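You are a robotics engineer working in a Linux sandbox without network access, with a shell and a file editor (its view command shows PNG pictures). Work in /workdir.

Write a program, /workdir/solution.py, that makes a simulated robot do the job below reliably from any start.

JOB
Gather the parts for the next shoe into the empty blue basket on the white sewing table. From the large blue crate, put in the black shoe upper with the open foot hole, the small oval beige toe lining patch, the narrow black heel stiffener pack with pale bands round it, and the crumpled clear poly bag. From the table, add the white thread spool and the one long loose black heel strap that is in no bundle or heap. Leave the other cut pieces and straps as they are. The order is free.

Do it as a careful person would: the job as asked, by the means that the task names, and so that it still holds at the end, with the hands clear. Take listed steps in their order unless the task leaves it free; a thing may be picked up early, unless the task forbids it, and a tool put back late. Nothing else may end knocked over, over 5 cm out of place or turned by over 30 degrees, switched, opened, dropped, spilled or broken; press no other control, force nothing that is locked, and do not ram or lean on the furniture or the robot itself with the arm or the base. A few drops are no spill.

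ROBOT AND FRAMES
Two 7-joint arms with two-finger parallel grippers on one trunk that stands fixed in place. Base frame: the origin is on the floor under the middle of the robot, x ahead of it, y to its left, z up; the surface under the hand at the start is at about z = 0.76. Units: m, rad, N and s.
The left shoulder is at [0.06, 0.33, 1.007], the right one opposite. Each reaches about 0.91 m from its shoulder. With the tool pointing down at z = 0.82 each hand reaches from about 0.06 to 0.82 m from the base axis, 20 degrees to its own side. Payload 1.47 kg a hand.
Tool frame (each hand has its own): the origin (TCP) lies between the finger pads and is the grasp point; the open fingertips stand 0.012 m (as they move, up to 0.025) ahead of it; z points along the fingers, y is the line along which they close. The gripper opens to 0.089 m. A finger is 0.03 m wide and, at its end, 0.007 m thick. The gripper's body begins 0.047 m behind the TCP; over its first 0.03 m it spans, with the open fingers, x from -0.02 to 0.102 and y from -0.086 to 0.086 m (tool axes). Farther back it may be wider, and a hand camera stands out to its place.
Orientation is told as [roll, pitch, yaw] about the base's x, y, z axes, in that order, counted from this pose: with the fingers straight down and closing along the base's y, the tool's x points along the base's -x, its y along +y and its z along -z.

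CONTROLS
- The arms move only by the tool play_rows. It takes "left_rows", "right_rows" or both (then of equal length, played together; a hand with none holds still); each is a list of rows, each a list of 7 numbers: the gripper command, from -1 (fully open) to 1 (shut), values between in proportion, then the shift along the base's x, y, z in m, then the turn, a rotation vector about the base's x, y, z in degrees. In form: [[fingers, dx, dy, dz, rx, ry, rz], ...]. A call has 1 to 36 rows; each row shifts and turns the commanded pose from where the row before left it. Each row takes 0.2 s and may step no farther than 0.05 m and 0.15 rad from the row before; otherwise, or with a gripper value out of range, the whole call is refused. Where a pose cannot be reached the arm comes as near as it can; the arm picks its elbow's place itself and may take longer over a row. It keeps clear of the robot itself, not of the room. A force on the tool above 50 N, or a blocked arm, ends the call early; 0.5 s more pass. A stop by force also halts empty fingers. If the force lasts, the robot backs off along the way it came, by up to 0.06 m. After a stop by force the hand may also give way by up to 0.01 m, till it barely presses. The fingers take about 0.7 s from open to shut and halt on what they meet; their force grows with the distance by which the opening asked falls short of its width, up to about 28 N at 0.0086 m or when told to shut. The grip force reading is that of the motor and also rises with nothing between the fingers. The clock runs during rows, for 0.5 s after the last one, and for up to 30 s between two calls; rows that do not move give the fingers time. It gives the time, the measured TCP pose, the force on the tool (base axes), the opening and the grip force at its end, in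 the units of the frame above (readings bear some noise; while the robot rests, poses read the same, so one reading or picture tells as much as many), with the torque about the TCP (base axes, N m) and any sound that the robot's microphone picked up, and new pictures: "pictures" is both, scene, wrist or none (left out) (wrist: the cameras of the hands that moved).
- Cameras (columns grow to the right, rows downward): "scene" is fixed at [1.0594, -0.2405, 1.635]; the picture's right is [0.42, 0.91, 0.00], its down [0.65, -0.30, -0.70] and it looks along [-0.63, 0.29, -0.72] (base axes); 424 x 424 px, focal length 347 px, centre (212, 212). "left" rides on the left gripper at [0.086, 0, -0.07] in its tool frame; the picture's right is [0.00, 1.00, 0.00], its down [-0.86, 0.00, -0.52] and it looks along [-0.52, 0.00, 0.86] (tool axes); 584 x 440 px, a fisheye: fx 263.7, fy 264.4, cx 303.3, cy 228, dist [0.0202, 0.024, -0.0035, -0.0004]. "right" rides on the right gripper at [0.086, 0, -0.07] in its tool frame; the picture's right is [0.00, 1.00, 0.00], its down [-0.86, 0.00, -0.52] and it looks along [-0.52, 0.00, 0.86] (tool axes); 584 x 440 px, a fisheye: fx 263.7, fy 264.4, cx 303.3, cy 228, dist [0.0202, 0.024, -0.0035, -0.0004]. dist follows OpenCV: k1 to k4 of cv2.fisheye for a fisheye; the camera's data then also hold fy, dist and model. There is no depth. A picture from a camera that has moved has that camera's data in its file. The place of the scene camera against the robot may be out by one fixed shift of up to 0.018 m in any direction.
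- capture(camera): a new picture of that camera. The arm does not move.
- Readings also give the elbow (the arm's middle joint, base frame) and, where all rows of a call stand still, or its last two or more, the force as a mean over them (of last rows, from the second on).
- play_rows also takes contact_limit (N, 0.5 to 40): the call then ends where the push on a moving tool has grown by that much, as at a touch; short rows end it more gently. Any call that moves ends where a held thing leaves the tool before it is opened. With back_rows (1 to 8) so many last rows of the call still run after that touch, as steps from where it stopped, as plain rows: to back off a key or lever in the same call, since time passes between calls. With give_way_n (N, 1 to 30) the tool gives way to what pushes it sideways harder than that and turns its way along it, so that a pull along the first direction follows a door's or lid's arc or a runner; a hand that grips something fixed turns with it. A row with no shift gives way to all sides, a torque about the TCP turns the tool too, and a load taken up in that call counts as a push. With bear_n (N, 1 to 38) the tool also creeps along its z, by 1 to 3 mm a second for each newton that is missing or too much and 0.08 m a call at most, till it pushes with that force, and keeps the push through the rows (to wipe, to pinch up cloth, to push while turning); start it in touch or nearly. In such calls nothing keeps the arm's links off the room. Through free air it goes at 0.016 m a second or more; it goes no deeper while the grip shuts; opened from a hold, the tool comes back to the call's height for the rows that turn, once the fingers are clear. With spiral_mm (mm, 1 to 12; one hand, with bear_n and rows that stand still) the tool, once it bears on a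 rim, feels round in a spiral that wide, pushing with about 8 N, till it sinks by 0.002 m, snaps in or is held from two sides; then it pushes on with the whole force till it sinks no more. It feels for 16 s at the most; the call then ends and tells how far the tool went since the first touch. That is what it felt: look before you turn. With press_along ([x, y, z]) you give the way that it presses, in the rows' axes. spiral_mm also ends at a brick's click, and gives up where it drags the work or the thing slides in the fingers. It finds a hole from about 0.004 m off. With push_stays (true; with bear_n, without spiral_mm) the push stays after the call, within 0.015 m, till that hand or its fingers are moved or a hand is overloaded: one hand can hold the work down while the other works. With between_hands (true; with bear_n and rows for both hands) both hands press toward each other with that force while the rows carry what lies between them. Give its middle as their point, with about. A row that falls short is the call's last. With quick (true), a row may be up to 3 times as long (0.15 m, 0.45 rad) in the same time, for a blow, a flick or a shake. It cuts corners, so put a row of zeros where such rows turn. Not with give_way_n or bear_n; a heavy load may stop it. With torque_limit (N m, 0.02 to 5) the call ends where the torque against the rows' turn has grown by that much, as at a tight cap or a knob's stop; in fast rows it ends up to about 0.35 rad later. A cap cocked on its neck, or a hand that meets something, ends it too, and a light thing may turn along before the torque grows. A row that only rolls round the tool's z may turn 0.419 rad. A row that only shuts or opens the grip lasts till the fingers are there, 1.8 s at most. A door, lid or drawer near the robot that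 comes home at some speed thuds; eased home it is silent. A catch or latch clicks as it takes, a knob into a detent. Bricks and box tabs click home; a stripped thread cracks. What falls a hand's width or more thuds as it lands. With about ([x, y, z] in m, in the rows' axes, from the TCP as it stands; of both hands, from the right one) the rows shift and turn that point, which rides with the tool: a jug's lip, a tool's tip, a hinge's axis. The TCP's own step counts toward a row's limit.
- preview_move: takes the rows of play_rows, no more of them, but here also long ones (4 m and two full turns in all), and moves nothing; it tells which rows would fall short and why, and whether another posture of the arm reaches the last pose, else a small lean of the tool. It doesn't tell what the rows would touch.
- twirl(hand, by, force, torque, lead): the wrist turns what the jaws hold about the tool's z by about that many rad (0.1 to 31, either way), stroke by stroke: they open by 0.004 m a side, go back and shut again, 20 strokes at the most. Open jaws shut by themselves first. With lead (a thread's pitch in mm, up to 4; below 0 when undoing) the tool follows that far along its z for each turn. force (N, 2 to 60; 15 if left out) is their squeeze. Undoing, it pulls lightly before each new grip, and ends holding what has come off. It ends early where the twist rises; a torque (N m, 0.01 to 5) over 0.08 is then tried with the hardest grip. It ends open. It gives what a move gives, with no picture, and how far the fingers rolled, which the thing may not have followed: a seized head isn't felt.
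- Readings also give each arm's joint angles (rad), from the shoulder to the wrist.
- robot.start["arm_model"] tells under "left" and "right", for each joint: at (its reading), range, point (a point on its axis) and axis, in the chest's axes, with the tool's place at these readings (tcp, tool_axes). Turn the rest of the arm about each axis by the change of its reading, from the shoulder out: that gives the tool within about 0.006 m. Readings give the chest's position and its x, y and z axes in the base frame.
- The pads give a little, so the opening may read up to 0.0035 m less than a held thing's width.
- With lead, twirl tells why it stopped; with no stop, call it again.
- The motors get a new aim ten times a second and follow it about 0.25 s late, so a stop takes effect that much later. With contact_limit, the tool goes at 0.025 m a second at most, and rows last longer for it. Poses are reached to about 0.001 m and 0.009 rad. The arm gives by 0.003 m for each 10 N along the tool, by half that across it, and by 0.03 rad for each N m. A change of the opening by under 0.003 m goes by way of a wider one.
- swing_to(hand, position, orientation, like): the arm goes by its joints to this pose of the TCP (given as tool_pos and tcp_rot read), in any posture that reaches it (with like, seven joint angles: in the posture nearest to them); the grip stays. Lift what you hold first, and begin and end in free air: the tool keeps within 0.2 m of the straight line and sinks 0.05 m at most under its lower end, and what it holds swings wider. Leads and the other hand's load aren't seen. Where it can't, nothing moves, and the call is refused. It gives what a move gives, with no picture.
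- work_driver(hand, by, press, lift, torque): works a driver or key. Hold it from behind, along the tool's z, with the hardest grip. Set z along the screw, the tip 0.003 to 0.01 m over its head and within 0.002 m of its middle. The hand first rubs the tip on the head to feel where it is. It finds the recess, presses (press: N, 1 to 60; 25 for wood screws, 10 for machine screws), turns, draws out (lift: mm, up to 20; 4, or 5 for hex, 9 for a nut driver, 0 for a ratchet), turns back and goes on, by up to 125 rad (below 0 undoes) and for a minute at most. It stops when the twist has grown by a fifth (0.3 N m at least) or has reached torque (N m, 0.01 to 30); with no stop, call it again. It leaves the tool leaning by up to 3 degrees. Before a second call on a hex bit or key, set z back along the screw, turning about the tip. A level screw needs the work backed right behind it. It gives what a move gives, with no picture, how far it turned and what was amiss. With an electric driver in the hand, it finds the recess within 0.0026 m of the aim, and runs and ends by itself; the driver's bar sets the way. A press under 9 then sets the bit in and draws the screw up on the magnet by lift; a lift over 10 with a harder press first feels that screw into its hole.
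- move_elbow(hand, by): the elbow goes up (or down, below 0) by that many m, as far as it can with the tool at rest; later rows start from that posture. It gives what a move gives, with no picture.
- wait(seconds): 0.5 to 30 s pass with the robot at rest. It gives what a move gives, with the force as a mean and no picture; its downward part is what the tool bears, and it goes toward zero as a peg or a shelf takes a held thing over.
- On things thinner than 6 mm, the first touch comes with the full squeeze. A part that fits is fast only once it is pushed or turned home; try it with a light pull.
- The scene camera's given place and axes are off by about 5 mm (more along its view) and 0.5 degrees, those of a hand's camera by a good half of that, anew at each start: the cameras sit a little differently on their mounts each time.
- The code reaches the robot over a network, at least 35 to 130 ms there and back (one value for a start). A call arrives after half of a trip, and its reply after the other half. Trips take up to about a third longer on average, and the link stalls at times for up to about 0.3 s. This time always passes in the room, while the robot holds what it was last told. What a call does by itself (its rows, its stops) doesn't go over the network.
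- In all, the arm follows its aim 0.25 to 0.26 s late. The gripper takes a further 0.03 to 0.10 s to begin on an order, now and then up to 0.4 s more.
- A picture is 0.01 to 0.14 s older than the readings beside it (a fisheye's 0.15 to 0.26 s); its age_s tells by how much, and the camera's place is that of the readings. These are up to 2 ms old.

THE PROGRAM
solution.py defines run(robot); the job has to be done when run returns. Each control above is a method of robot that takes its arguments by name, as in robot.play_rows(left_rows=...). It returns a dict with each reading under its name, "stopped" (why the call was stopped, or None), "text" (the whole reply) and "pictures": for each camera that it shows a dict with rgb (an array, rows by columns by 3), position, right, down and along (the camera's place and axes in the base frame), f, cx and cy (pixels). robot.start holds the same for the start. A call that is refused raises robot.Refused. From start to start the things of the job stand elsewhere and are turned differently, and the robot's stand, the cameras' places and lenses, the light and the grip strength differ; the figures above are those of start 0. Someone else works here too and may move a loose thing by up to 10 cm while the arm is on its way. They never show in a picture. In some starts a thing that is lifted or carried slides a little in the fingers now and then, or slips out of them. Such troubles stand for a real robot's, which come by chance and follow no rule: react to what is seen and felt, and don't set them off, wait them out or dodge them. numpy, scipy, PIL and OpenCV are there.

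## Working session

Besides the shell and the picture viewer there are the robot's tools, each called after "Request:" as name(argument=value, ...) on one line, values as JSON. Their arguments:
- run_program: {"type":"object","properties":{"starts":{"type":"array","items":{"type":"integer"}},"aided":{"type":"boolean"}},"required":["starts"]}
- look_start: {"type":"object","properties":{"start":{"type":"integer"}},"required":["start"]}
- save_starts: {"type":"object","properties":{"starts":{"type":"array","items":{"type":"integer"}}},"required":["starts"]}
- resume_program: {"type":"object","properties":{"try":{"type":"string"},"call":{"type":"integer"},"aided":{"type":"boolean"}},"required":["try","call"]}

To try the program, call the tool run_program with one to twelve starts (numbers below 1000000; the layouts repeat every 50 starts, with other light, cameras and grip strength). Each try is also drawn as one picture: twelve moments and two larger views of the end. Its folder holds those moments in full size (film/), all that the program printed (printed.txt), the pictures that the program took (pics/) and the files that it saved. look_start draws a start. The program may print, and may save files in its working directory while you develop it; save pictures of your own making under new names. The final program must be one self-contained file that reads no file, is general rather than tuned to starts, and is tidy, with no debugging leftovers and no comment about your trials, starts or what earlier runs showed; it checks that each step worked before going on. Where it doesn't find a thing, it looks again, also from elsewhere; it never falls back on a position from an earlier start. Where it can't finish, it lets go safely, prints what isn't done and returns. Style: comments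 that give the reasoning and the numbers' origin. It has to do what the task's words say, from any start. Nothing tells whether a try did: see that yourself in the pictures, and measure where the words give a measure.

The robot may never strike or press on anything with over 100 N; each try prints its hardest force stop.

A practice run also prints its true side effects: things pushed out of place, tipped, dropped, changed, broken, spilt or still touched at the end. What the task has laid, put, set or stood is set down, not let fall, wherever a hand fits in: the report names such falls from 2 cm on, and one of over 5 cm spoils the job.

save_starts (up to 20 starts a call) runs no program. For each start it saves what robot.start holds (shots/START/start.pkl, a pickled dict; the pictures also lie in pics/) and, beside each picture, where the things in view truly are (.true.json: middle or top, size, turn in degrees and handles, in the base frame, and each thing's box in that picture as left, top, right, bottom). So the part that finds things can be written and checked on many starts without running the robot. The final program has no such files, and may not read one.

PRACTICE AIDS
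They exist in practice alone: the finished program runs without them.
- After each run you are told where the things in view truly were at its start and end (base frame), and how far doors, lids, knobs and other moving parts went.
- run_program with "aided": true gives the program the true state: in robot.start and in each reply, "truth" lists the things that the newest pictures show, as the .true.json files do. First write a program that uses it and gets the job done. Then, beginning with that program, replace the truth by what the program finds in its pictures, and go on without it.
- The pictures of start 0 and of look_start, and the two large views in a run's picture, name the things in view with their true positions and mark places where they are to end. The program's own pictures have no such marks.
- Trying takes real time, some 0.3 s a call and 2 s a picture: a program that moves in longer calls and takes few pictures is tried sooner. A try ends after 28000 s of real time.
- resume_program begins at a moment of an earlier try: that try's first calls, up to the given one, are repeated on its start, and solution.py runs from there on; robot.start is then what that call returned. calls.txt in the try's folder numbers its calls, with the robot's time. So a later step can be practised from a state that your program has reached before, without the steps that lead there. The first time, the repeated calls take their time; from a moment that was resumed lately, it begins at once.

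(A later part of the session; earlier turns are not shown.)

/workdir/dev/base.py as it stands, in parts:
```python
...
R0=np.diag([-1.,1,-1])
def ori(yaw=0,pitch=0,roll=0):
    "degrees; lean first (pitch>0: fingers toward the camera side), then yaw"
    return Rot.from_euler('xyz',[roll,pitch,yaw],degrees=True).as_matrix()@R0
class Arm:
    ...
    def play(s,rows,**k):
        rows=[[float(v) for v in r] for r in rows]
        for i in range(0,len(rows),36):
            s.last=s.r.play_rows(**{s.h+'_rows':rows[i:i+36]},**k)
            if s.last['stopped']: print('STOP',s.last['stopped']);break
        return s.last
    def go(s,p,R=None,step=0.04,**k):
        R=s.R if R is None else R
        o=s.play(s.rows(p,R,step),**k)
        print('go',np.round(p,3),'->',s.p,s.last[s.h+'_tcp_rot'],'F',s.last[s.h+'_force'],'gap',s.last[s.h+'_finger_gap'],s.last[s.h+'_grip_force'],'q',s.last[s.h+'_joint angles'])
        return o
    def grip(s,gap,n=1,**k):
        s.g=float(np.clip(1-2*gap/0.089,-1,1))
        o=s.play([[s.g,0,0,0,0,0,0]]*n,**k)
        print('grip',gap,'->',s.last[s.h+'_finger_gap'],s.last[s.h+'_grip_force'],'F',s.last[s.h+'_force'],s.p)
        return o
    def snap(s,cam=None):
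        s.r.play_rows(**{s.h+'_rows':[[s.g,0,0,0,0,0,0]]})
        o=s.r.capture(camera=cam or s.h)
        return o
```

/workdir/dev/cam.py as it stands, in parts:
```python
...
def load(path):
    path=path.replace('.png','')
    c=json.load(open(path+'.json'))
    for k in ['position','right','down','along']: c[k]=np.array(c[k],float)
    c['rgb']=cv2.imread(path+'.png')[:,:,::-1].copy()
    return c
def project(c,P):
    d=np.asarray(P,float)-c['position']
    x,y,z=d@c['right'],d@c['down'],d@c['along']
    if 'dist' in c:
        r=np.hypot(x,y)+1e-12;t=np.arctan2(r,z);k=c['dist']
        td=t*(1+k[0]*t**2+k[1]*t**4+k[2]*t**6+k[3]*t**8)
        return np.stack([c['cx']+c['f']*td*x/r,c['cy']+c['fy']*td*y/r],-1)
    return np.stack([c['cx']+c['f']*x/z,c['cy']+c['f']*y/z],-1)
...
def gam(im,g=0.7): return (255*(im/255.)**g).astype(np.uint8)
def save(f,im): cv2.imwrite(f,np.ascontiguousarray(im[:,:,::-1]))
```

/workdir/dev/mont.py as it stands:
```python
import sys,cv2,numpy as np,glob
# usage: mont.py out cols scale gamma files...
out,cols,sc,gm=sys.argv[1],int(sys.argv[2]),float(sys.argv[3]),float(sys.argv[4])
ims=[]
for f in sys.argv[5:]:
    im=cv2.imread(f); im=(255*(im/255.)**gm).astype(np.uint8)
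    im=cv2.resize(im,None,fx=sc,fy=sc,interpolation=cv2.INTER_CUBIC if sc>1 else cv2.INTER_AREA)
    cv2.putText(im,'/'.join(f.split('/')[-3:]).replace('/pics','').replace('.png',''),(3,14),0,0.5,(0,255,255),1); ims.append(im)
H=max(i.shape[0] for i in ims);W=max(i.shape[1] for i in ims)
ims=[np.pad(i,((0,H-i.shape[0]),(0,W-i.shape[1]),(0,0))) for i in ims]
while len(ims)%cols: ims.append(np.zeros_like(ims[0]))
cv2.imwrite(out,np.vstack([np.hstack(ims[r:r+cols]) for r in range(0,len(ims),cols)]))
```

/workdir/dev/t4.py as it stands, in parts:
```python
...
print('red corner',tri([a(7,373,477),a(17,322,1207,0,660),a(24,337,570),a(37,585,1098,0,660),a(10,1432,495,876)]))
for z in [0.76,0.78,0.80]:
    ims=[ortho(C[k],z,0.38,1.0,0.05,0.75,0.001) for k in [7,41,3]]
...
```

View /workdir/viz/a.png

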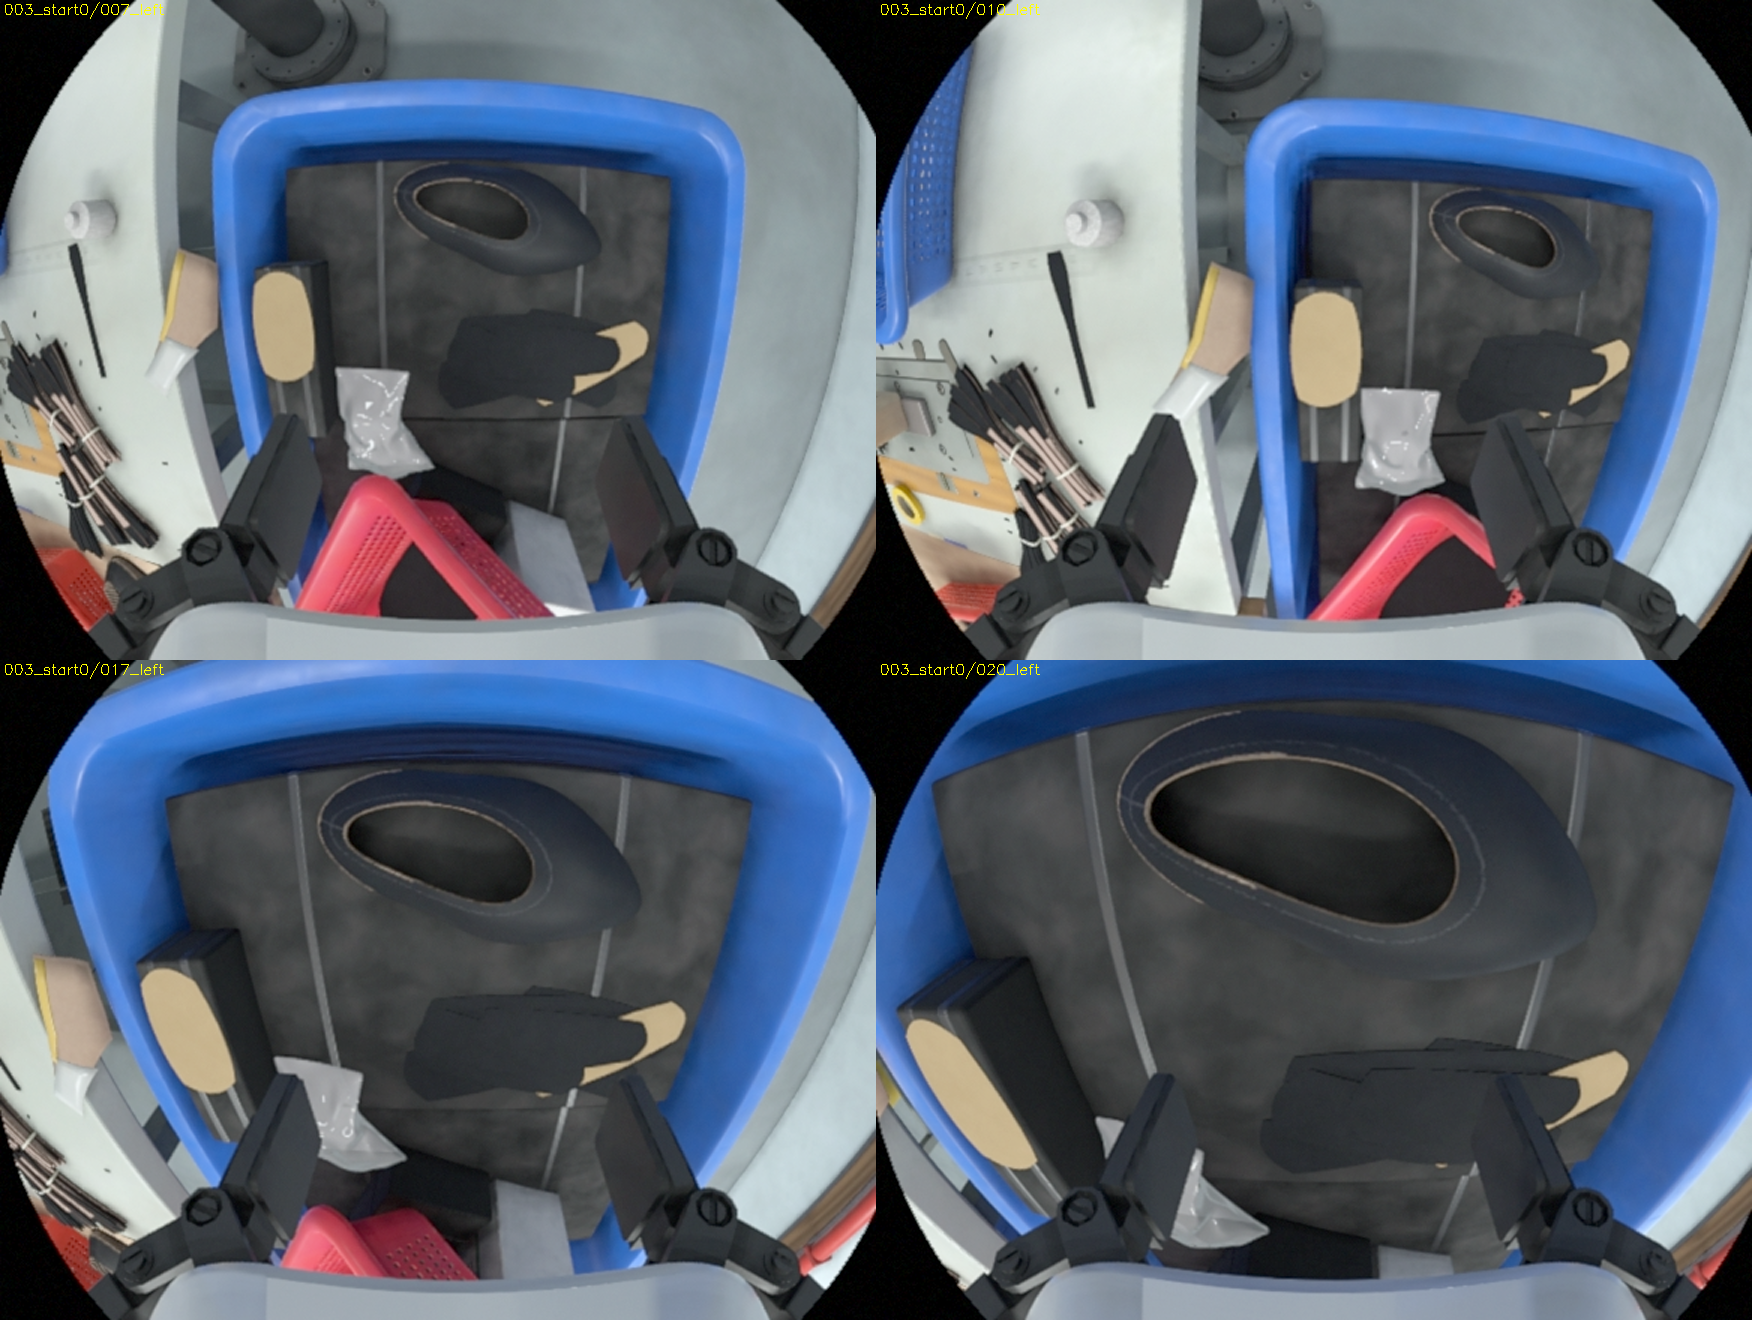

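```bash
cd /workdir; sed -i 's/\[0.76,0.78,0.80\]/[0.72,0.75,0.78]/' dev/t4.py; python3 dev/t4.py && python3 dev/mont.py viz/a.png 3 0.8 1 viz/z72.png viz/z75.png viz/z78.png
```

```text
floor corner near right (array([0.47865336, 0.23076781, 0.65471629]), [0.1, 0.5, 0.9, 0.7, 0.3])
floor corner near left (array([0.48005026, 0.67235592, 0.65976939]), [0.7, 0.5, 1.6, 0.2])
bag corner (array([0.70926347, 0.28633874, 0.66948393]), [0.8, 1.8, 0.8, 0.4, 0.8, 1.6])
bag corner2 (array([0.70652816, 0.37237864, 0.68799127]), [0.2, 0.7, 0.6, 1.8, 0.6, 0.2])
bag corner3 (array([0.84182313, 0.39715071, 0.67477738]), [0.7, 1.1, 2.3, 1.6, 0.6, 2.7])
yellow corner (array([0.55995111, 0.14790568, 0.75258324]), [1.3, 0.3, 1.2, 2.4, 1.2])
red corner (array([0.77930068, 0.34329801, 0.77562556]), [2.9, 3.0, 8.4, 1.1, 5.0])
```

View /workdir/viz/a.png

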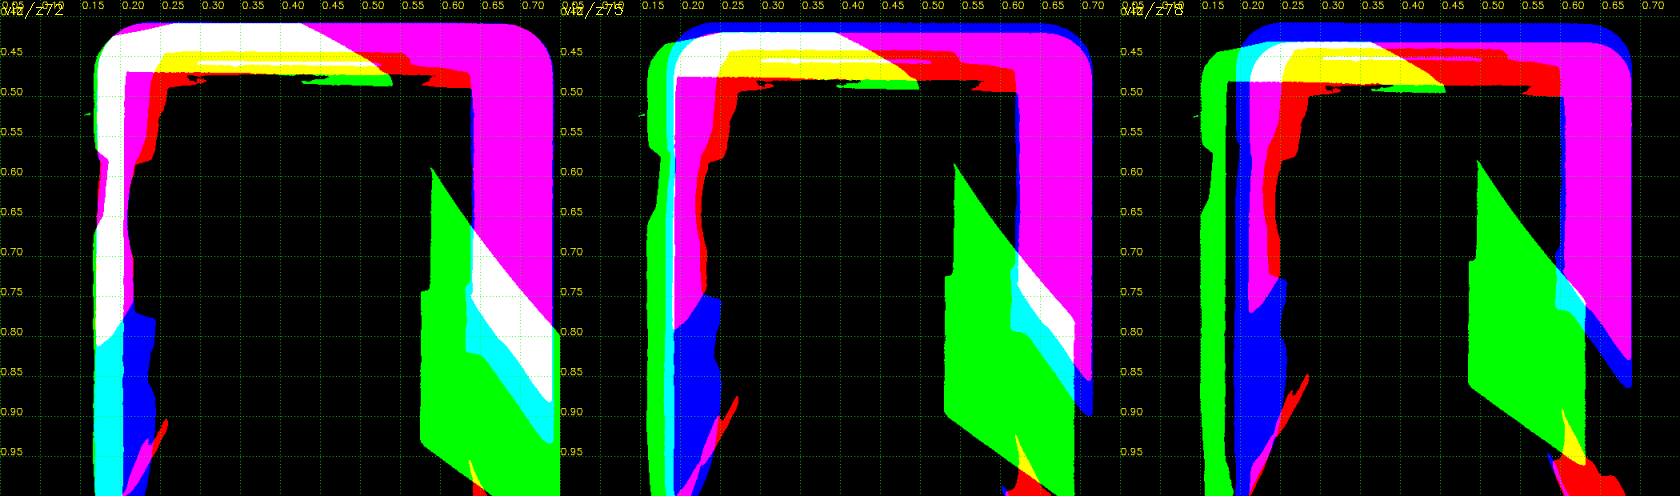

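```bash
cd /workdir; cat > dev/kin.py <<'E'
class Kin:
    def __init__(s,start,hand):
        m=start['arm_model'][hand]; o=np.array(start['chest position'])
        s.at=np.array(m['at']);s.lo,s.hi=np.array(m['range']).T
        s.pt=np.array(m['point'])+o;s.ax=np.array(m['axis']);s.ax/=np.linalg.norm(s.ax,axis=1)[:,None]
        s.tcp=np.array(m['tcp'])+o;s.Rt=np.array(m['tool_axes']).T
        s.K=[np.cross(np.eye(3),a) for a in s.ax]
        s.sg=-1 if hand=='left' else 1
    def fk(s,q):
        R=np.eye(3);t=np.zeros(3);P=[];A=[]
        for i in range(7):
            P.append(R@s.pt[i]+t);A.append(R@s.ax[i])
            a=q[i]-s.at[i];K=s.K[i];Ri=np.eye(3)+np.sin(a)*K+(1-np.cos(a))*K@K
            t=t+R@(s.pt[i]-Ri@s.pt[i]);R=R@Ri
        return R@s.tcp+t,R@s.Rt,np.array(P),np.array(A)
    def ik(s,p,R,q0,pref=None,it=60):
        q=np.array(q0,float)
        for k in range(it):
            t,Rq,P,A=s.fk(q)
            e=np.r_[p-t,0.3*Rot.from_matrix(R@Rq.T).as_rotvec()]
            J=np.vstack([np.cross(A,t-P).T,0.3*A.T])
            Ji=J.T@np.linalg.inv(J@J.T+1e-4*np.eye(6))
            dq=Ji@e
            if pref is not None and k<it-15:
                g=np.zeros(7);g[2]=0.3*(pref-q[2]);g[4]=-0.05*q[4]
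                dq+=g-Ji@(J@g)
            q=np.clip(q+dq*min(1,0.3/(np.abs(dq).max()+1e-9)),s.lo,s.hi)
        return q,np.linalg.norm(e)
    def natural(s,p,R,swivel=0.):
        az=np.arctan2(p[1]-s.pt[0][1],p[0]-s.pt[0][0])
        best=None
        for q7 in (-2.2,0,2.2):
            q,e=s.ik(np.array(p),R,[s.sg*az,0.3,swivel,1.9,0,1.0,q7],swivel)
            m=min((q-s.lo).min(),(s.hi-q).min())
            sc=e*100-min(m,0.3)
            if best is None or sc<best[0]: best=(sc,q,e)
        return best[1],best[2]
E
cat > dev/t5.py <<'E'
exec(open('dev/base.py').read());exec(open('dev/kin.py').read())
np.set_printoptions(precision=3,suppress=True,linewidth=160)
s=pickle.load(open('shots/0/start.pkl','rb'))
K=Kin(s,'left')
print(K.fk([2.503, -1.435, -1.41, 1.309, -1.48, 1.761, -2.447])[:2])
print(K.fk([0,0,0,1.57,0,1.57,0]))
for p,y,pi in [((0.5,0.35,1.1),0,0),((0.68,0.25,0.7),0,0),((0.73,0.2,0.7),0,0),((0.73,0.2,0.7),180,0),((0.73,0.2,0.95),0,0),((0.73,0.2,0.95),0,-10),((0.78,0.28,0.68),0,0),((0.78,0.28,0.68),0,-20),((0.53,0.45,0.68),74,0),((0.53,0.45,0.68),164,0),((0.38,-0.3,0.8),0,0),((0.38,-0.3,0.8),-60,-15),((0.38,-0.3,0.95),-45,-15),((0.38,-0.2,0.95),0,0),((0.766,-0.023,0.79),150,20),((0.766,-0.023,0.95),150,25),((0.71,-0.05,0.78),180,0),((0.71,-0.05,0.78),180,10)]:
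    for sw in (0,):
        q,e=K.natural(p,ori(y,pi),sw);print(p,y,pi,q,'%.4f'%e,K.fk(q)[2][3])
E
python3 dev/t5.py
```

```text
(array([0.689, 0.259, 0.88 ]), array([[-1.   , -0.005, -0.   ],
       [-0.005,  1.   ,  0.001],
       [ 0.   ,  0.001, -1.   ]]))
(array([0.531, 0.33 , 1.131]), array([[ 1.   , -0.   ,  0.002],
       [-0.   , -1.   , -0.   ],
       [ 0.002,  0.   , -1.   ]]), array([[0.06 , 0.33 , 1.007],
       [0.06 , 0.33 , 1.007],
       [0.06 , 0.33 , 1.3  ],
       [0.112, 0.33 , 1.3  ],
       [0.455, 0.33 , 1.378],
       [0.455, 0.33 , 1.378],
       [0.531, 0.33 , 1.281]]), array([[ 0.   ,  0.   , -1.   ],
       [-0.   ,  1.   ,  0.   ],
       [ 0.   ,  0.   , -1.   ],
       [-0.   ,  1.   , -0.   ],
       [-1.   , -0.   , -0.001],
       [-0.   ,  1.   , -0.   ],
       [-0.002,  0.   ,  1.   ]]))
(0.5, 0.35, 1.1) 0 0 [-0.091 -0.124  0.043  1.796  0.005  1.47   3.054] 0.0114 [0.076 0.329 1.304]
(0.68, 0.25, 0.7) 0 0 [ 0.123  0.898  0.006  1.508 -0.008  0.736 -3.008] 0.0000 [0.32  0.298 1.149]
(0.73, 0.2, 0.7) 0 0 [ 0.19   1.111  0.003  1.102 -0.003  0.928 -2.948] 0.0000 [0.341 0.276 1.09 ]
(0.73, 0.2, 0.7) 180 0 [ 0.191  1.111  0.001  1.102 -0.002  0.928  0.193] 0.0000 [0.341 0.276 1.09 ]
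(0.73, 0.2, 0.95) 0 0 [ 0.192  0.87   0.     0.807 -0.     1.465 -2.95 ] 0.0000 [0.313 0.281 1.156]
(0.73, 0.2, 0.95) 0 -10 [ 0.205  0.634 -0.003  1.25  -0.037  1.087 -2.925] 0.0000 [0.271 0.286 1.212]
(0.78, 0.28, 0.68) 0 0 [ 0.065  1.518  0.023  0.4   -0.025  1.221 -3.054] 0.0041 [0.355 0.31  0.97 ]
(0.78, 0.28, 0.68) 0 -20 [ 0.064  1.092  0.008  1.34  -0.086  0.363 -3.   ] 0.0000 [0.344 0.311 1.095]
(0.53, 0.45, 0.68) 74 0 [-0.249  0.611 -0.     2.154  0.     0.376 -2.1  ] 0.0000 [0.265 0.382 1.217]
(0.53, 0.45, 0.68) 164 0 [-0.252  0.611  0.002  2.154 -0.003  0.376 -0.526] 0.0000 [0.264 0.383 1.217]
(0.38, -0.3, 0.8) 0 0 [ 1.101  1.082 -0.     0.858 -0.     1.201 -2.041] 0.0000 [0.188 0.077 1.098]
(0.38, -0.3, 0.8) -60 -15 [ 1.09   0.827  0.019  1.402 -0.046  0.652 -3.054] 0.0003 [0.175 0.107 1.167]
(0.38, -0.3, 0.95) -45 -15 [ 1.132  0.67  -0.011  1.22  -0.094  1.006 -2.762] 0.0000 [0.155 0.128 1.204]
(0.38, -0.2, 0.95) 0 0 [ 1.028  0.532  0.     1.364 -0.     1.245 -2.114] 0.0000 [0.16  0.164 1.233]
(0.766, -0.023, 0.79) 150 20 [ 0.457  1.176  0.004  0.833  0.027  0.784 -0.081] 0.0000 [0.321 0.202 1.071]
(0.766, -0.023, 0.95) 150 25 [ 0.454  0.922  0.006  0.873  0.03   0.912 -0.08 ] 0.0000 [0.298 0.213 1.142]
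(0.71, -0.05, 0.78) 180 0 [ 0.532  1.264 -0.007  0.589  0.007  1.272  0.527] 0.0261 [0.315 0.181 1.046]
(0.71, -0.05, 0.78) 180 10 [ 0.56   1.219 -0.015  0.708 -0.089  1.068  0.593] 0.0000 [0.309 0.175 1.059]
```

```bash
cd /workdir; cat >> dev/base.py <<'E'
    def swing(s,p,R,swivel=0.):
        if not hasattr(s,'K'): s.K=Kin(s.r.start,s.h)
        q,e=s.K.natural(p,R,swivel)
        o=s.last=s.r.swing_to(hand=s.h,position=[float(v) for v in p],orientation=[float(v) for v in Rot.from_matrix(R@R0.T).as_euler('xyz')],like=[float(v) for v in q])
        print('swing',np.round(p,3),q.round(2),'%.3f'%e,'->',s.p,s.last[s.h+'_tcp_rot'],'q',s.last[s.h+'_joint angles'],o['stopped'],o['time'])
        return o
    def touch(s,d,limit=3,step=0.005,**k):
        d=np.array(d,float);n=int(np.ceil(np.linalg.norm(d)/step))
        o=s.play([[s.g,*(d/n),0,0,0]]*n,contact_limit=limit,**k)
        print('touch',s.p,'F',o[s.h+'_force'],'T',o[s.h+'_torque'],o['stopped'],o['time'])
        return o
def show(o,names=None):
    for t in o.get('truth',[]):
        if names is None or any(n in t['name'] for n in names): print('    ',{k:v for k,v in t.items() if k!='box'})
E
cat dev/base.py dev/kin.py > solution.py; cat >> solution.py <<'E'
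def run(robot):
    L=Arm(robot,'left');Rr=Arm(robot,'right')
    Rr.swing((0.42,-0.15,1.1),ori(90,-59))
    L.swing((0.42,0.12,0.97),ori(0,0))
    Rr.snap()
    L.go((0.42,0.12,0.97),ori(90,0)); Rr.snap()
    L.grip(0.04); Rr.snap()
    L.grip(0.0); Rr.snap()
    L.grip(0.089)
    Rr.swing((0.35,-0.4,1.15),ori(0,0))
    L.swing((0.6,0.21,0.9),ori(90,0)); L.snap()
    L.grip(0.0)
    # floor of the crate, rim top, wall
    L.go((0.56,0.29,0.76),ori(90,0)); L.touch((0,0,-0.1)); 
    L.go((0.56,0.29,0.80),ori(90,0)); 
    L.go((0.53,0.27,0.80),ori(180,0)); 
    L.go((0.53,0.187,0.78),ori(180,0));L.touch((0,0,-0.08));
    for z in (0.735,0.72,0.70):
        L.go((0.53,0.187,0.78),ori(180,0))
        L.go((0.53,0.26,0.78));L.go((0.53,0.26,z)); L.touch((0,-0.08,0));L.go((0.53,0.26,z)); L.go((0.53,0.26,0.78))
    L.go((0.53,0.26,0.85)); L.grip(0.089); L.go((0.60,0.205,0.85),ori(180,0)); L.snap()
    L.go((0.66,0.205,0.80),ori(180,0)); L.snap()
    L.go((0.60,0.205,0.90),ori(180,0))
    L.go((0.60,0.05,0.90),ori(180,0));L.grip(0.0);L.go((0.60,0.05,0.80),ori(180,0));L.touch((0,0,-0.05))
    for g in (0.02,0.04,0.06,0.089):
        L.go((0.60,0.05,0.80),ori(180,0));L.grip(g);L.touch((0,0,-0.05))
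    L.go((0.60,0.05,0.90),ori(180,0))
E
```

```text
(no output)
```

Request:
run_program(starts=[0])

```text
start 0: the program ran to its end; ended at 92 s after 69 calls; force stops 0; side effects: none; picture: runs/004_start0/film.png
truly, at the start (base frame, m): shoe upper middle [0.536, 0.453, 0.674]; blue basket middle [0.405, -0.254, 0.813], turned -9.0 degrees; toe lining patch middle [0.648, 0.244, 0.719]; black heel stiffener pack middle [0.679, 0.247, 0.689], turned -90.0 degrees; empty poly bag middle [0.78, 0.33, 0.676]; white thread spool middle [0.516, 0.049, 0.786], turned -105.0 degrees; long loose heel strap middle [0.616, -0.004, 0.761]; eye guard middle [0.673, -0.363, 0.988], turned to 0.0 degrees (shut 0.0, open 80.0)
truly, at the end (base frame, m): shoe upper middle [0.536, 0.453, 0.674]; blue basket middle [0.405, -0.254, 0.813], turned -9.0 degrees; toe lining patch middle [0.648, 0.243, 0.719]; black heel stiffener pack middle [0.679, 0.247, 0.689], turned -90.0 degrees; empty poly bag middle [0.78, 0.33, 0.676]; white thread spool middle [0.516, 0.049, 0.786], turned -105.0 degrees; long loose heel strap middle [0.616, -0.004, 0.761]; strap snippet middle [0.679, -0.039, 0.761]; strap snippet middle [0.656, -0.064, 0.761]; pink-lined heel strap middle [0.732, -0.051, 0.773]; pink-lined heel strap middle [0.735, -0.053, 0.776]; pink-lined heel strap middle [0.729, -0.053, 0.762]; pink-lined heel strap middle [0.732, -0.069, 0.778]; pink-lined heel strap middle [0.735, -0.066, 0.773]; banded heel strap middle [0.743, -0.065, 0.776]; strap snippet middle [0.616, -0.125, 0.761]
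truly, parts that move: eye guard turns from 0 (shut) to 80 (open) degrees: 0 at the start, 0 to 0 on the way, 0 at the end; pre-tension knob turns from -60 (shut) to 60 (open) degrees: 0 at the start, 0 to 0 on the way, 0 at the end; thread tension knob turns from -60 (shut) to 60 (open) degrees: 0 at the start, 0 to 0 on the way, 0 at the end; needle bar slides from 0 (shut) to 32 (open) mm: 0 at the start, 0 to 0 on the way, 0 at the end; presser lifter turns from 0 (shut) to 60 (open) degrees: -0 at the start, -0 to -0 on the way, -0 at the end; presser bar slides from 0 (shut) to 13 (open) mm: -0 at the start, -0 to -0 on the way, -0 at the end; presser roller turns from 0 (shut) to 360 (open) degrees: 0 at the start, 0 to 0 on the way, 0 at the end; bobbin slide plate slides from 0 (shut) to 31 (open) mm: 0 at the start, 0 to 0 on the way, 0 at the end
 0.431]
grip 0.02 -> 0.0203 0.2 F [-0.7, 0.3, -0.2] [0.6    0.0499 0.7995]
STOP stopped in row 5 (left hand): the force on the tool changed by as much as was asked; the commanded pose now lies on the row's line, as far along as the tool got
touch [0.5989 0.0498 0.7855] F [1.0, 1.3, 0.1] T [0.0, -0.02, -0.02] stopped in row 5 (left hand): the force on the tool changed by as much as was asked; the commanded pose now lies on the row's line, as far along as the tool got 79.2
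go [0.6  0.05 0.8 ] -> [0.5985 0.0511 0.7986] [-0.002, -0.002, -3.14] F [0.7, -0.2, -0.1] gap 0.0203 0.1 q [0.557, 0.654, -0.096, 1.62, 0.077, 0.873, 0.433]
grip 0.04 -> 0.04 0.0 F [0.0, 0.2, -0.2] [0.5985 0.0509 0.7999]
STOP stopped in row 5 (left hand): the force on the tool changed by as much as was asked; the commanded pose now lies on the row's line, as far along as the tool got
touch [0.5995 0.0493 0.7841] F [0.4, 0.6, 0.8] T [0.0, -0.05, 0.03] stopped in row 5 (left hand): the force on the tool changed by as much as was asked; the commanded pose now lies on the row's line, as far along as the tool got 82.6
go [0.6  0.05 0.8 ] -> [0.6006 0.0498 0.8003] [-0.002, -0.004, -3.14] F [0.0, 0.3, -0.6] gap 0.04 0.0 q [0.555, 0.661, -0.094, 1.606, 0.075, 0.883, 0.435]
grip 0.06 -> 0.0601 0.0 F [0.4, -0.2, 0.2] [0.6005 0.0498 0.8007]
STOP stopped in row 6 (left hand): the force on the tool changed by as much as was asked; the commanded pose now lies on the row's line, as far along as the tool got
touch [0.601  0.0503 0.7812] F [-1.0, -0.4, 0.8] T [-0.01, -0.02, -0.02] stopped in row 6 (left hand): the force on the tool changed by as much as was asked; the commanded pose now lies on the row's line, as far along as the tool got 86.3
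go [0.6  0.05 0.8 ] -> [0.5989 0.05   0.7984] [0.002, 0.002, 3.135] F [0.4, 0.3, 0.0] gap 0.0601 0.1 q [0.552, 0.654, -0.089, 1.623, 0.072, 0.864, 0.428]
grip 0.089 -> 0.0887 0.1 F [0.4, -0.9, 0.7] [0.599  0.05   0.7986]
STOP stopped in row 7 (left hand): the force on the tool changed by as much as was asked; the commanded pose now lies on the row's line, as far along as the tool got
touch [0.5986 0.0496 0.7744] F [0.3, 0.0, 1.2] T [-0.07, 0.03, 0.0] stopped in row 7 (left hand): the force on the tool changed by as much as was asked; the commanded pose now lies on the row's line, as far along as the tool got 90.5
go [0.6  0.05 0.9 ] -> [0.604  0.0531 0.9016] [-0.007, 0.004, -3.14] F [1.2, -0.6, -0.6] gap 0.0887 0.1 q [0.55, 0.532, -0.098, 1.506, 0.047, 1.105, 0.445]
```

```bash
cd /workdir; D=$(ls -d runs/* | tail -1); echo $D; ls $D/pics | grep png; cut -c1-260 $D/printed.txt
```

```text
runs/004_start0
000_left.png
000_right.png
000_scene.png
005_right.png
009_right.png
012_right.png
015_right.png
022_left.png
059_left.png
062_left.png
swing [ 0.42 -0.15  1.1 ] [-0.01 -0.38 -0.05  2.31  1.03  1.42  1.23] 0.000 -> [ 0.4198 -0.1502  1.0998] [-0.005, -1.033, 1.574] q [-0.002, -0.377, -0.052, 2.314, 1.031, 1.421, 1.229] None 5.1
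swing [0.42 0.12 0.97] [ 0.53 -0.17  0.    2.22 -0.    1.1  -2.61] 0.000 -> [0.4198 0.1196 0.969 ] [0.005, 0.003, -0.005] q [0.536, -0.169, -0.005, 2.218, -0.003, 1.1, -2.613] None 7.0
go [0.42 0.12 0.97] -> [0.4204 0.1199 0.9719] [-0.003, -0.003, 1.574] F [-0.2, 0.3, 0.3] gap 0.0887 0.0 q [0.407, -0.176, 0.117, 2.217, 0.017, 1.101, -1.052]
grip 0.04 -> 0.0403 0.0 F [0.3, 0.4, -0.3] [0.4204 0.12   0.9719]
grip 0.0 -> 0.0 22.3 F [-0.6, -0.7, 0.0] [0.4204 0.12   0.9719]
grip 0.089 -> 0.0887 0.1 F [0.5, -0.7, 0.6] [0.4204 0.12   0.9719]
swing [ 0.35 -0.4   1.15] [-0.25 -0.56  0.01  2.02  0.    1.68  2.9 ] 0.000 -> [ 0.3499 -0.4     1.1501] [0.002, 0.0, 0.002] q [-0.265, -0.557, 0.017, 2.021, 0.01, 1.677, 2.89] None 20.0
swing [0.6  0.21 0.9 ] [ 0.22  0.34  0.    1.8  -0.    1.   -1.35] 0.000 -> [0.5997 0.2092 0.9   ] [-0.002, 0.0, 1.569] q [0.237, 0.337, -0.019, 1.805, 0.009, 0.998, -1.358] None 22.3
grip 0.0 -> 0.0 23.0 F [0.4, -0.2, 0.0] [0.6001 0.2104 0.8998]
go [0.56 0.29 0.76] -> [0.5585 0.2885 0.759 ] [-0.002, 0.002, 1.569] F [0.1, 1.3, -0.2] gap 0.0 22.5 q [0.117, 0.438, -0.035, 2.126, 0.03, 0.576, -1.511]
STOP stopped in row 17 (left hand): the force on the tool changed by as much as was asked; the commanded pose now lies on the row's line, as far along as the tool got
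touch [0.5606 0.2895 0.6836] F [-0.1, 0.2, 0.3] T [-0.03, -0.02, -0.01] stopped in row 17 (left hand): the force on the tool changed by as much as was asked; the commanded pose now lies on the row's line, as far along as the tool got 30.9
go [0.56 0.29 0.8 ] -> [0.5584 0.2925 0.7985] [0.003, -0.002, 1.569] F [0.5, -0.3, 0.0] gap 0.0 23.0 q [0.094, 0.351, -0.019, 2.114, 0.007, 0.681, -1.501]
go [0.53 0.27 0.8 ] -> [0.53   0.2684 0.8008] [-0.002, 0.002, -3.138] F [-0.8, 0.0, -0.3] gap 0.0 23.0 q [0.363, 0.283, -0.232, 2.224, 0.103, 0.644, 0.059]
go [0.53  0.187 0.78 ] -> [0.531  0.1858 0.7816] [-0.002, 0.002, -3.138] F [-0.3, -0.7, -0.2] gap 0.0 23.1 q [0.508, 0.375, -0.213, 2.154, 0.129, 0.623, 0.209]
STOP stopped in row 9 (left hand): the force on the tool changed by as much as was asked; the commanded pose now lies on the row's line, as far along as the tool got
touch [0.5306 0.186  0.7469] F [-0.7, -0.5, 1.3] T [-0.01, -0.01, -0.01] stopped in row 9 (left hand): the force on the tool changed by as much as was asked; the commanded pose now lies on the row's line, as far along as the tool got 38.9
go [0.53  0.187 0.78 ] -> [0.5297 0.187  0.7795] [0.0, -0.001, 3.136] F [0.3, 0.2, -0.4] gap 0.0 22.4 q [0.499, 0.377, -0.204, 2.157, 0.127, 0.621, 0.199]
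go [0.53 0.26 0.78] -> [0.5298 0.2585 0.7794] [0.002, -0.001, 3.134] F [-0.3, -0.8, 0.2] gap 0.0 22.5 q [0.384, 0.337, -0.232, 2.22, 0.14, 0.599, 0.044]
go [0.53  0.26  0.735] -> [0.5288 0.2636 0.7355] [0.0, -0.003, 3.136] F [0.4, 0.9, -0.2] gap 0.0 22.9 q [0.353, 0.445, -0.201, 2.222, 0.183, 0.492, 0.003]
STOP stopped in row 11 (left hand): the force on the tool changed by as much as was asked; the commanded pose now lies on the row's line, as far along as the tool got
touch [0.5305 0.2169 0.7364] F [-0.3, 0.1, 0.3] T [0.05, -0.02, 0.03] stopped in row 11 (left hand): the force on the tool changed by as much as was asked; the commanded pose now lies on the row's line, as far along as the tool got 44.5
go [0.53  0.26  0.735] -> [0.5288 0.2589 0.7352] [0.0, -0.003, 3.136] F [-0.2, -0.1, -0.5] gap 0.0 23.0 q [0.353, 0.449, -0.192, 2.22, 0.178, 0.49, 0.016]
go [0.53 0.26 0.78] -> [0.5316 0.2593 0.7789] [0.0, -0.001, 3.136] F [0.0, 0.2, -0.2] gap 0.0 23.2 q [0.374, 0.342, -0.222, 2.215, 0.129, 0.599, 0.049]
go [0.53  0.187 0.78 ] -> [0.5335 0.1898 0.7798] [0.0, -0.004, -3.136] F [-0.1, -0.4, 0.3] gap 0.0 22.7 q [0.471, 0.382, -0.183, 2.145, 0.119, 0.627, 0.209]
go [0.53 0.26 0.78] -> [0.5281 0.2596 0.7786] [0.002, -0.002, -3.138] F [-0.1, 0.0, -0.1] gap 0.0 22.7 q [0.363, 0.335, -0.211, 2.227, 0.129, 0.593, 0.059]
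go [0.53 0.26 0.72] -> [0.5287 0.2602 0.7208] [0.002, -0.004, -3.138] F [0.7, 1.0, 1.1] gap 0.0 22.6 q [0.328, 0.483, -0.168, 2.217, 0.182, 0.457, 0.019]
STOP stopped in row 10 (left hand): the force on the tool changed by as much as was asked; the commanded pose now lies on the row's line, as far along as the tool got
touch [0.5278 0.218  0.7218] F [-0.2, 0.7, -0.2] T [0.0, 0.01, 0.0] stopped in row 10 (left hand): the force on the tool changed by as much as was asked; the commanded pose now lies on the row's line, as far along as the tool got 52.4
go [0.53 0.26 0.72] -> [0.5315 0.2591 0.7205] [0.003, -0.004, -3.138] F [0.2, -1.2, -0.3] gap 0.0 23.3 q [0.321, 0.49, -0.161, 2.206, 0.18, 0.459, 0.021]
go [0.53 0.26 0.78] -> [0.5318 0.2614 0.7804] [0.002, -0.002, -3.138] F [-0.8, -0.8, 0.0] gap 0.0 23.6 q [0.346, 0.337, -0.201, 2.215, 0.12, 0.6, 0.059]
go [0.53  0.187 0.78 ] -> [0.5294 0.1877 0.7792] [0.002, -0.004, -3.138] F [0.5, 0.0, 0.2] gap 0.0 22.9 q [0.452, 0.374, -0.159, 2.157, 0.103, 0.62, 0.222]
go [0.53 0.26 0.78] -> [0.5286 0.2603 0.7797] [0.003, -0.002, -3.138] F [0.2, 0.8, -0.2] gap 0.0 22.6 q [0.337, 0.33, -0.188, 2.227, 0.117, 0.595, 0.065]
go [0.53 0.26 0.7 ] -> [0.5316 0.2591 0.6991] [0.002, -0.004, -3.138] F [0.5, -0.3, 0.2] gap 0.0 22.7 q [0.297, 0.548, -0.134, 2.194, 0.18, 0.414, 0.021]
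STOP stopped in row 10 (left hand): the force on the tool changed by as much as was asked; the commanded pose now lies on the row's line, as far along as the tool got
touch [0.5294 0.2197 0.7019] F [0.8, 1.3, 0.2] T [0.01, 0.0, 0.0] stopped in row 10 (left hand): the force on the tool changed by as much as was asked; the commanded pose now lies on the row's line, as far along as the tool got 60.2
go [0.53 0.26 0.7 ] -> [0.53   0.2592 0.6985] [0.003, -0.004, -3.14] F [-0.3, 0.3, 0.4] gap 0.0 22.7 q [0.291, 0.546, -0.127, 2.201, 0.176, 0.407, 0.021]
go [0.53 0.26 0.78] -> [0.5276 0.2611 0.7803] [0.002, -0.002, -3.136] F [-0.5, -0.3, -0.1] gap 0.0 22.5 q [0.328, 0.326, -0.182, 2.229, 0.106, 0.595, 0.073]
go [0.53 0.26 0.85] -> [0.5315 0.2602 0.8488] [0.002, -0.002, -3.138] F [0.7, -0.2, -0.4] gap 0.0 22.3 q [0.339, 0.188, -0.197, 2.18, 0.056, 0.78, 0.11]
grip 0.089 -> 0.089 0.1 F [1.0, -0.5, -0.1] [0.5319 0.26   0.8493]
go [0.6   0.205 0.85 ] -> [0.5965 0.2018 0.8524] [0.002, -0.002, 3.14] F [0.9, -0.6, -0.1] gap 0.089 0.1 q [0.372, 0.401, -0.154, 1.861, 0.08, 0.887, 0.178]
go [0.66  0.205 0.8  ] -> [0.6648 0.2091 0.7991] [-0.003, 0.005, 3.14] F [0.2, -0.7, 0.6] gap 0.089 0.1 q [0.311, 0.686, -0.14, 1.573, 0.108, 0.887, 0.133]
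go [0.6   0.205 0.9  ] -> [0.6008 0.205  0.8983] [0.002, 0.002, 3.138] F [0.6, 0.6, -0.5] gap 0.089 0.1 q [0.363, 0.349, -0.154, 1.796, 0.065, 1.0, 0.18]
go [0.6  0.05 0.9 ] -> [0.603  0.048  0.8985] [-0.002, -0.002, -3.138] F [1.4, 0.8, 0.0] gap 0.089 0.1 q [0.536, 0.541, -0.073, 1.499, 0.042, 1.105, 0.457]
grip 0.0 -> 0.0003 23.1 F [-0.4, -0.1, -0.5] [0.6027 0.0479 0.8982]
go [0.6  0.05 0.8 ] -> [0.5988 0.0503 0.8019] [0.0, -0.004, -3.14] F [1.0, 0.0, 0.2] gap 0.0003 22.5 q [0.56, 0.651, -0.099, 1.616, 0.08, 0.88, 0.431]
STOP stopped in row 6 (left hand): the force on the tool changed by as much as was asked; the commanded pose now lies on the row's line, as far along as the tool got
touch [0.5972 0.0516 0.7844] F [0.1, 0.1, 0.9] T [0.03, 0.01, 0.04] stopped in row 6 (left hand): the force on the tool changed by as much as was asked; the commanded pose now lies on the row's line, as far along as the tool got 75.8
go [0.6  0.05 0.8 ] -> [0.6002 0.05   0.7993] [-0.002, -0.004, -3.14] F [-0.1, 0.6, -0.2] gap 0.0003 23.3 q [0.557, 0.66, -0.098, 1.609, 0.079, 0.878, 0.431]
grip 0.02 -> 0.0203 0.2 F [-0.7, 0.3, -0.2] [0.6    0.0499 0.7995]
STOP stopped in row 5 (left hand): the force on the tool changed by as much as was asked; the commanded pose now lies on the row's line, as far along as the tool got
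touch [0.5989 0.0498 0.7855] F [1.0, 1.3, 0.1] T [0.0, -0.02, -0.02] stopped in row 5 (left hand): the force on the tool changed by as much as was asked; the commanded pose now lies on the row's line, as far along as the tool got 79.2
go [0.6  0.05 0.8 ] -> [0.5985 0.0511 0.7986] [-0.002, -0.002, -3.14] F [0.7, -0.2, -0.1] gap 0.0203 0.1 q [0.557, 0.654, -0.096, 1.62, 0.077, 0.873, 0.433]
grip 0.04 -> 0.04 0.0 F [0.0, 0.2, -0.2] [0.5985 0.0509 0.7999]
STOP stopped in row 5 (left hand): the force on the tool changed by as much as was asked; the commanded pose now lies on the row's line, as far along as the tool got
touch [0.5995 0.0493 0.7841] F [0.4, 0.6, 0.8] T [0.0, -0.05, 0.03] stopped in row 5 (left hand): the force on the tool changed by as much as was asked; the commanded pose now lies on the row's line, as far along as the tool got 82.6
go [0.6  0.05 0.8 ] -> [0.6006 0.0498 0.8003] [-0.002, -0.004, -3.14] F [0.0, 0.3, -0.6] gap 0.04 0.0 q [0.555, 0.661, -0.094, 1.606, 0.075, 0.883, 0.435]
grip 0.06 -> 0.0601 0.0 F [0.4, -0.2, 0.2] [0.6005 0.0498 0.8007]
STOP stopped in row 6 (left hand): the force on the tool changed by as much as was asked; the commanded pose now lies on the row's line, as far along as the tool got
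touch [0.601  0.0503 0.7812] F [-1.0, -0.4, 0.8] T [-0.01, -0.02, -0.02] stopped in row 6 (left hand): the force on the tool changed by as much as was asked; the commanded pose now lies on the row's line, as far along as the tool got 86.3
go [0.6  0.05 0.8 ] -> [0.5989 0.05   0.7984] [0.002, 0.002, 3.135] F [0.4, 0.3, 0.0] gap 0.0601 0.1 q [0.552, 0.654, -0.089, 1.623, 0.072, 0.864, 0.428]
grip 0.089 -> 0.0887 0.1 F [0.4, -0.9, 0.7] [0.599  0.05   0.7986]
STOP stopped in row 7 (left hand): the force on the tool changed by as much as was asked; the commanded pose now lies on the row's line, as far along as the tool got
touch [0.5986 0.0496 0.7744] F [0.3, 0.0, 1.2] T [-0.07, 0.03, 0.0] stopped in row 7 (left hand): the force on the tool changed by as much as was asked; the commanded pose now lies on the row's line, as far along as the tool got 90.5
go [0.6  0.05 0.9 ] -> [0.604  0.0531 0.9016] [-0.007, 0.004, -3.14] F [1.2, -0.6, -0.6] gap 0.0887 0.1 q [0.55, 0.532, -0.098, 1.506, 0.047, 1.105, 0.445]
```

```bash
cd /workdir; cat > dev/t6.py <<'E'
from cam import *
P='runs/004_start0/pics/'
ims=[]
for k in [5,9,12,15]:
    c=load(P+'%03d_right'%k)
    res=0.0006
    Z,X=np.meshgrid(np.arange(0.30,-0.04,-res),np.arange(-0.15,0.15,res),indexing='ij')
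    z0=0.970 if k==5 else 0.9719
    uv=project(c,np.stack([0.42+X,np.full_like(X,0.12),z0+Z],-1)).astype(np.float32)
    im=gam(cv2.remap(c['rgb'],uv[...,0],uv[...,1],cv2.INTER_CUBIC),0.6)
    for z in np.arange(-0.02,0.3,0.02):
        r=int((0.30-z)/res); im[r,::5]=(0,255,0); cv2.putText(im,'%.2f'%z,(0,r-2),0,0.4,(255,255,0))
    for x in np.arange(-0.14,0.15,0.02):
        r=int((x+0.15)/res); im[::5,r]=(0,255,0); cv2.putText(im,'%d'%round(x*100),(r,10),0,0.4,(255,255,0))
    ims.append(im)
save('viz/a.png',np.hstack(ims))
E
python3 dev/t6.py; P=runs/004_start0/pics;  python3 dev/mont.py viz/b.png 3 1.1 0.7 $P/022_left.png $P/059_left.png $P/062_left.png
```

```text
(no output)
```

View /workdir/viz/a.png

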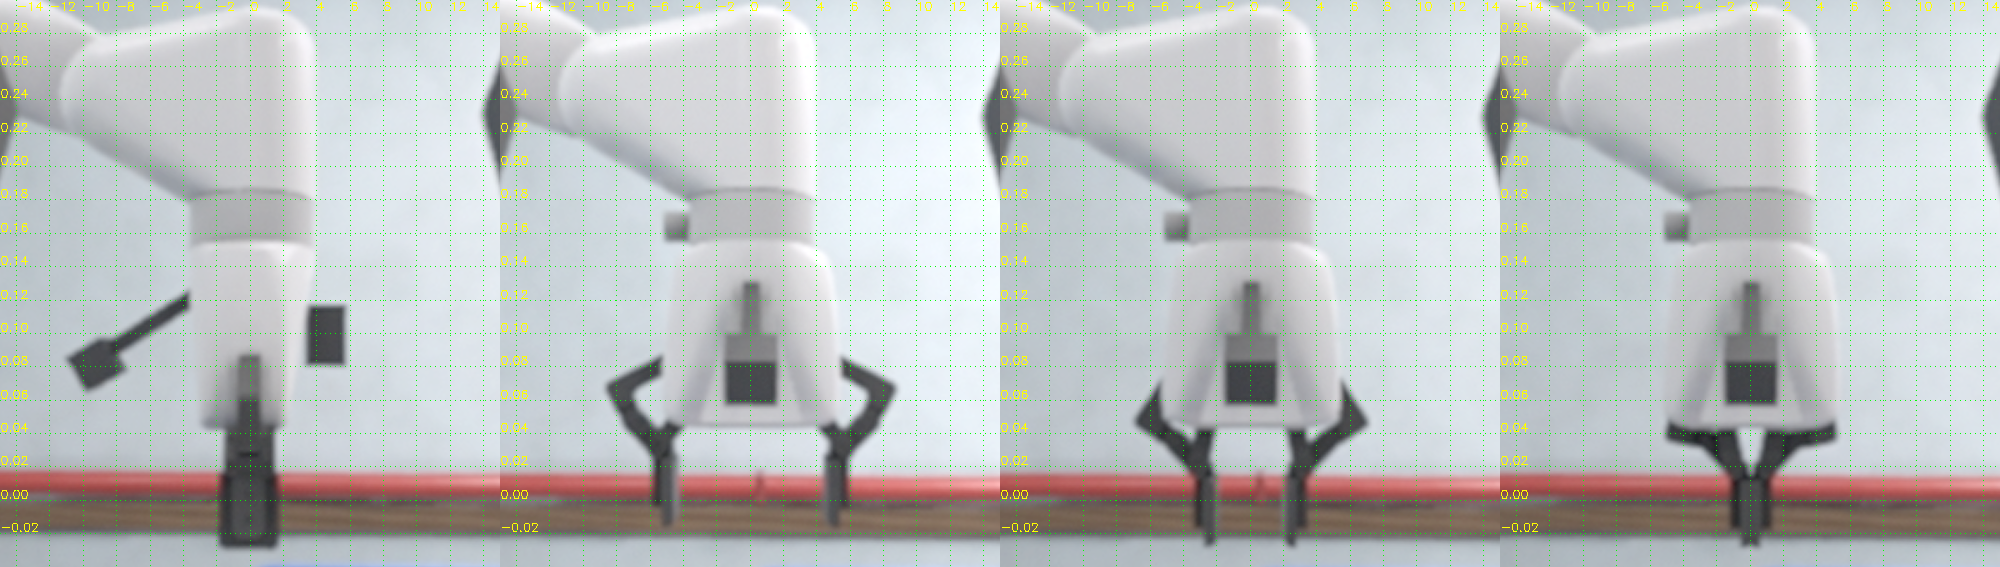

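View /workdir/viz/b.png

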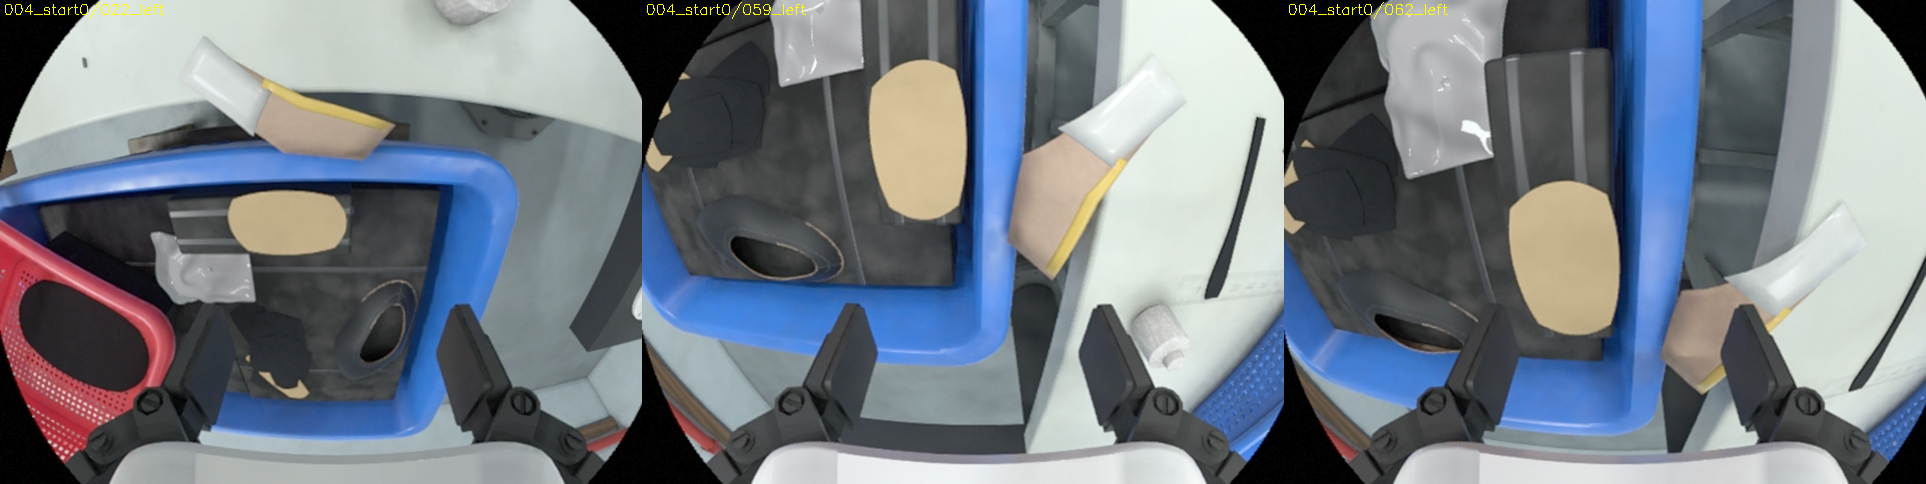

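```bash
cd /workdir; cat dev/base.py dev/kin.py > solution.py; cat >> solution.py <<'E'
import time
def run(robot):
    t0=time.time()
    L=Arm(robot,'left');Rr=Arm(robot,'right')
    Rr.swing((0.25,-0.58,1.15),ori(0,0))
    def look(n):
        o=robot.capture(camera='left'); show(o,n); print('   wall %.0f sim %s'%(time.time()-t0,L.last['time']))
    def pinch(b):
        L.g=1
        L.play([[1,0,0,0,0,0,0]]*6,bear_n=b); print('pinch',L.p,L.last['left_force'],L.last['left_finger_gap'],L.last['left_grip_force'],L.last['stopped'])
    def put(p,yaw,n):
        L.go((0.55,0.1,0.98),ori(yaw,0),step=0.03)
        L.go((p[0],p[1],0.98),ori(yaw,0),step=0.03); look(n)
        L.go((p[0],p[1],p[2]+0.02));L.touch((0,0,-0.05),2); look(n); L.grip(p[3],2)
        L.go((p[0],p[1],0.98)); look(n)
    # patch
    L.swing((0.648,0.244,0.85),ori(0,0)); L.grip(0.04)
    L.go((0.648,0.244,0.76)); L.touch((0,0,-0.03)); look(['patch'])
    pinch(4); look(['patch','pack'])
    L.go((0.648,0.244,0.80),step=0.02); look(['patch','pack'])
    L.go((0.648,0.244,0.95))
    put((0.45,-0.26,0.80,0.04),0,['patch'])
    # strap
    L.go((0.62,-0.004,0.95),ori(5,0)); L.grip(0.035)
    L.go((0.62,-0.004,0.80)); L.touch((0,0,-0.03)); look(['loose'])
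    pinch(3); look(['loose'])
    L.go((0.62,-0.004,0.85),step=0.02); look(['loose'])
    L.go((0.62,-0.004,0.98))
    put((0.42,-0.26,0.80,0.04),0,['loose','patch'])
    print(L.last['text'])
E
```

```text
(no output)
```

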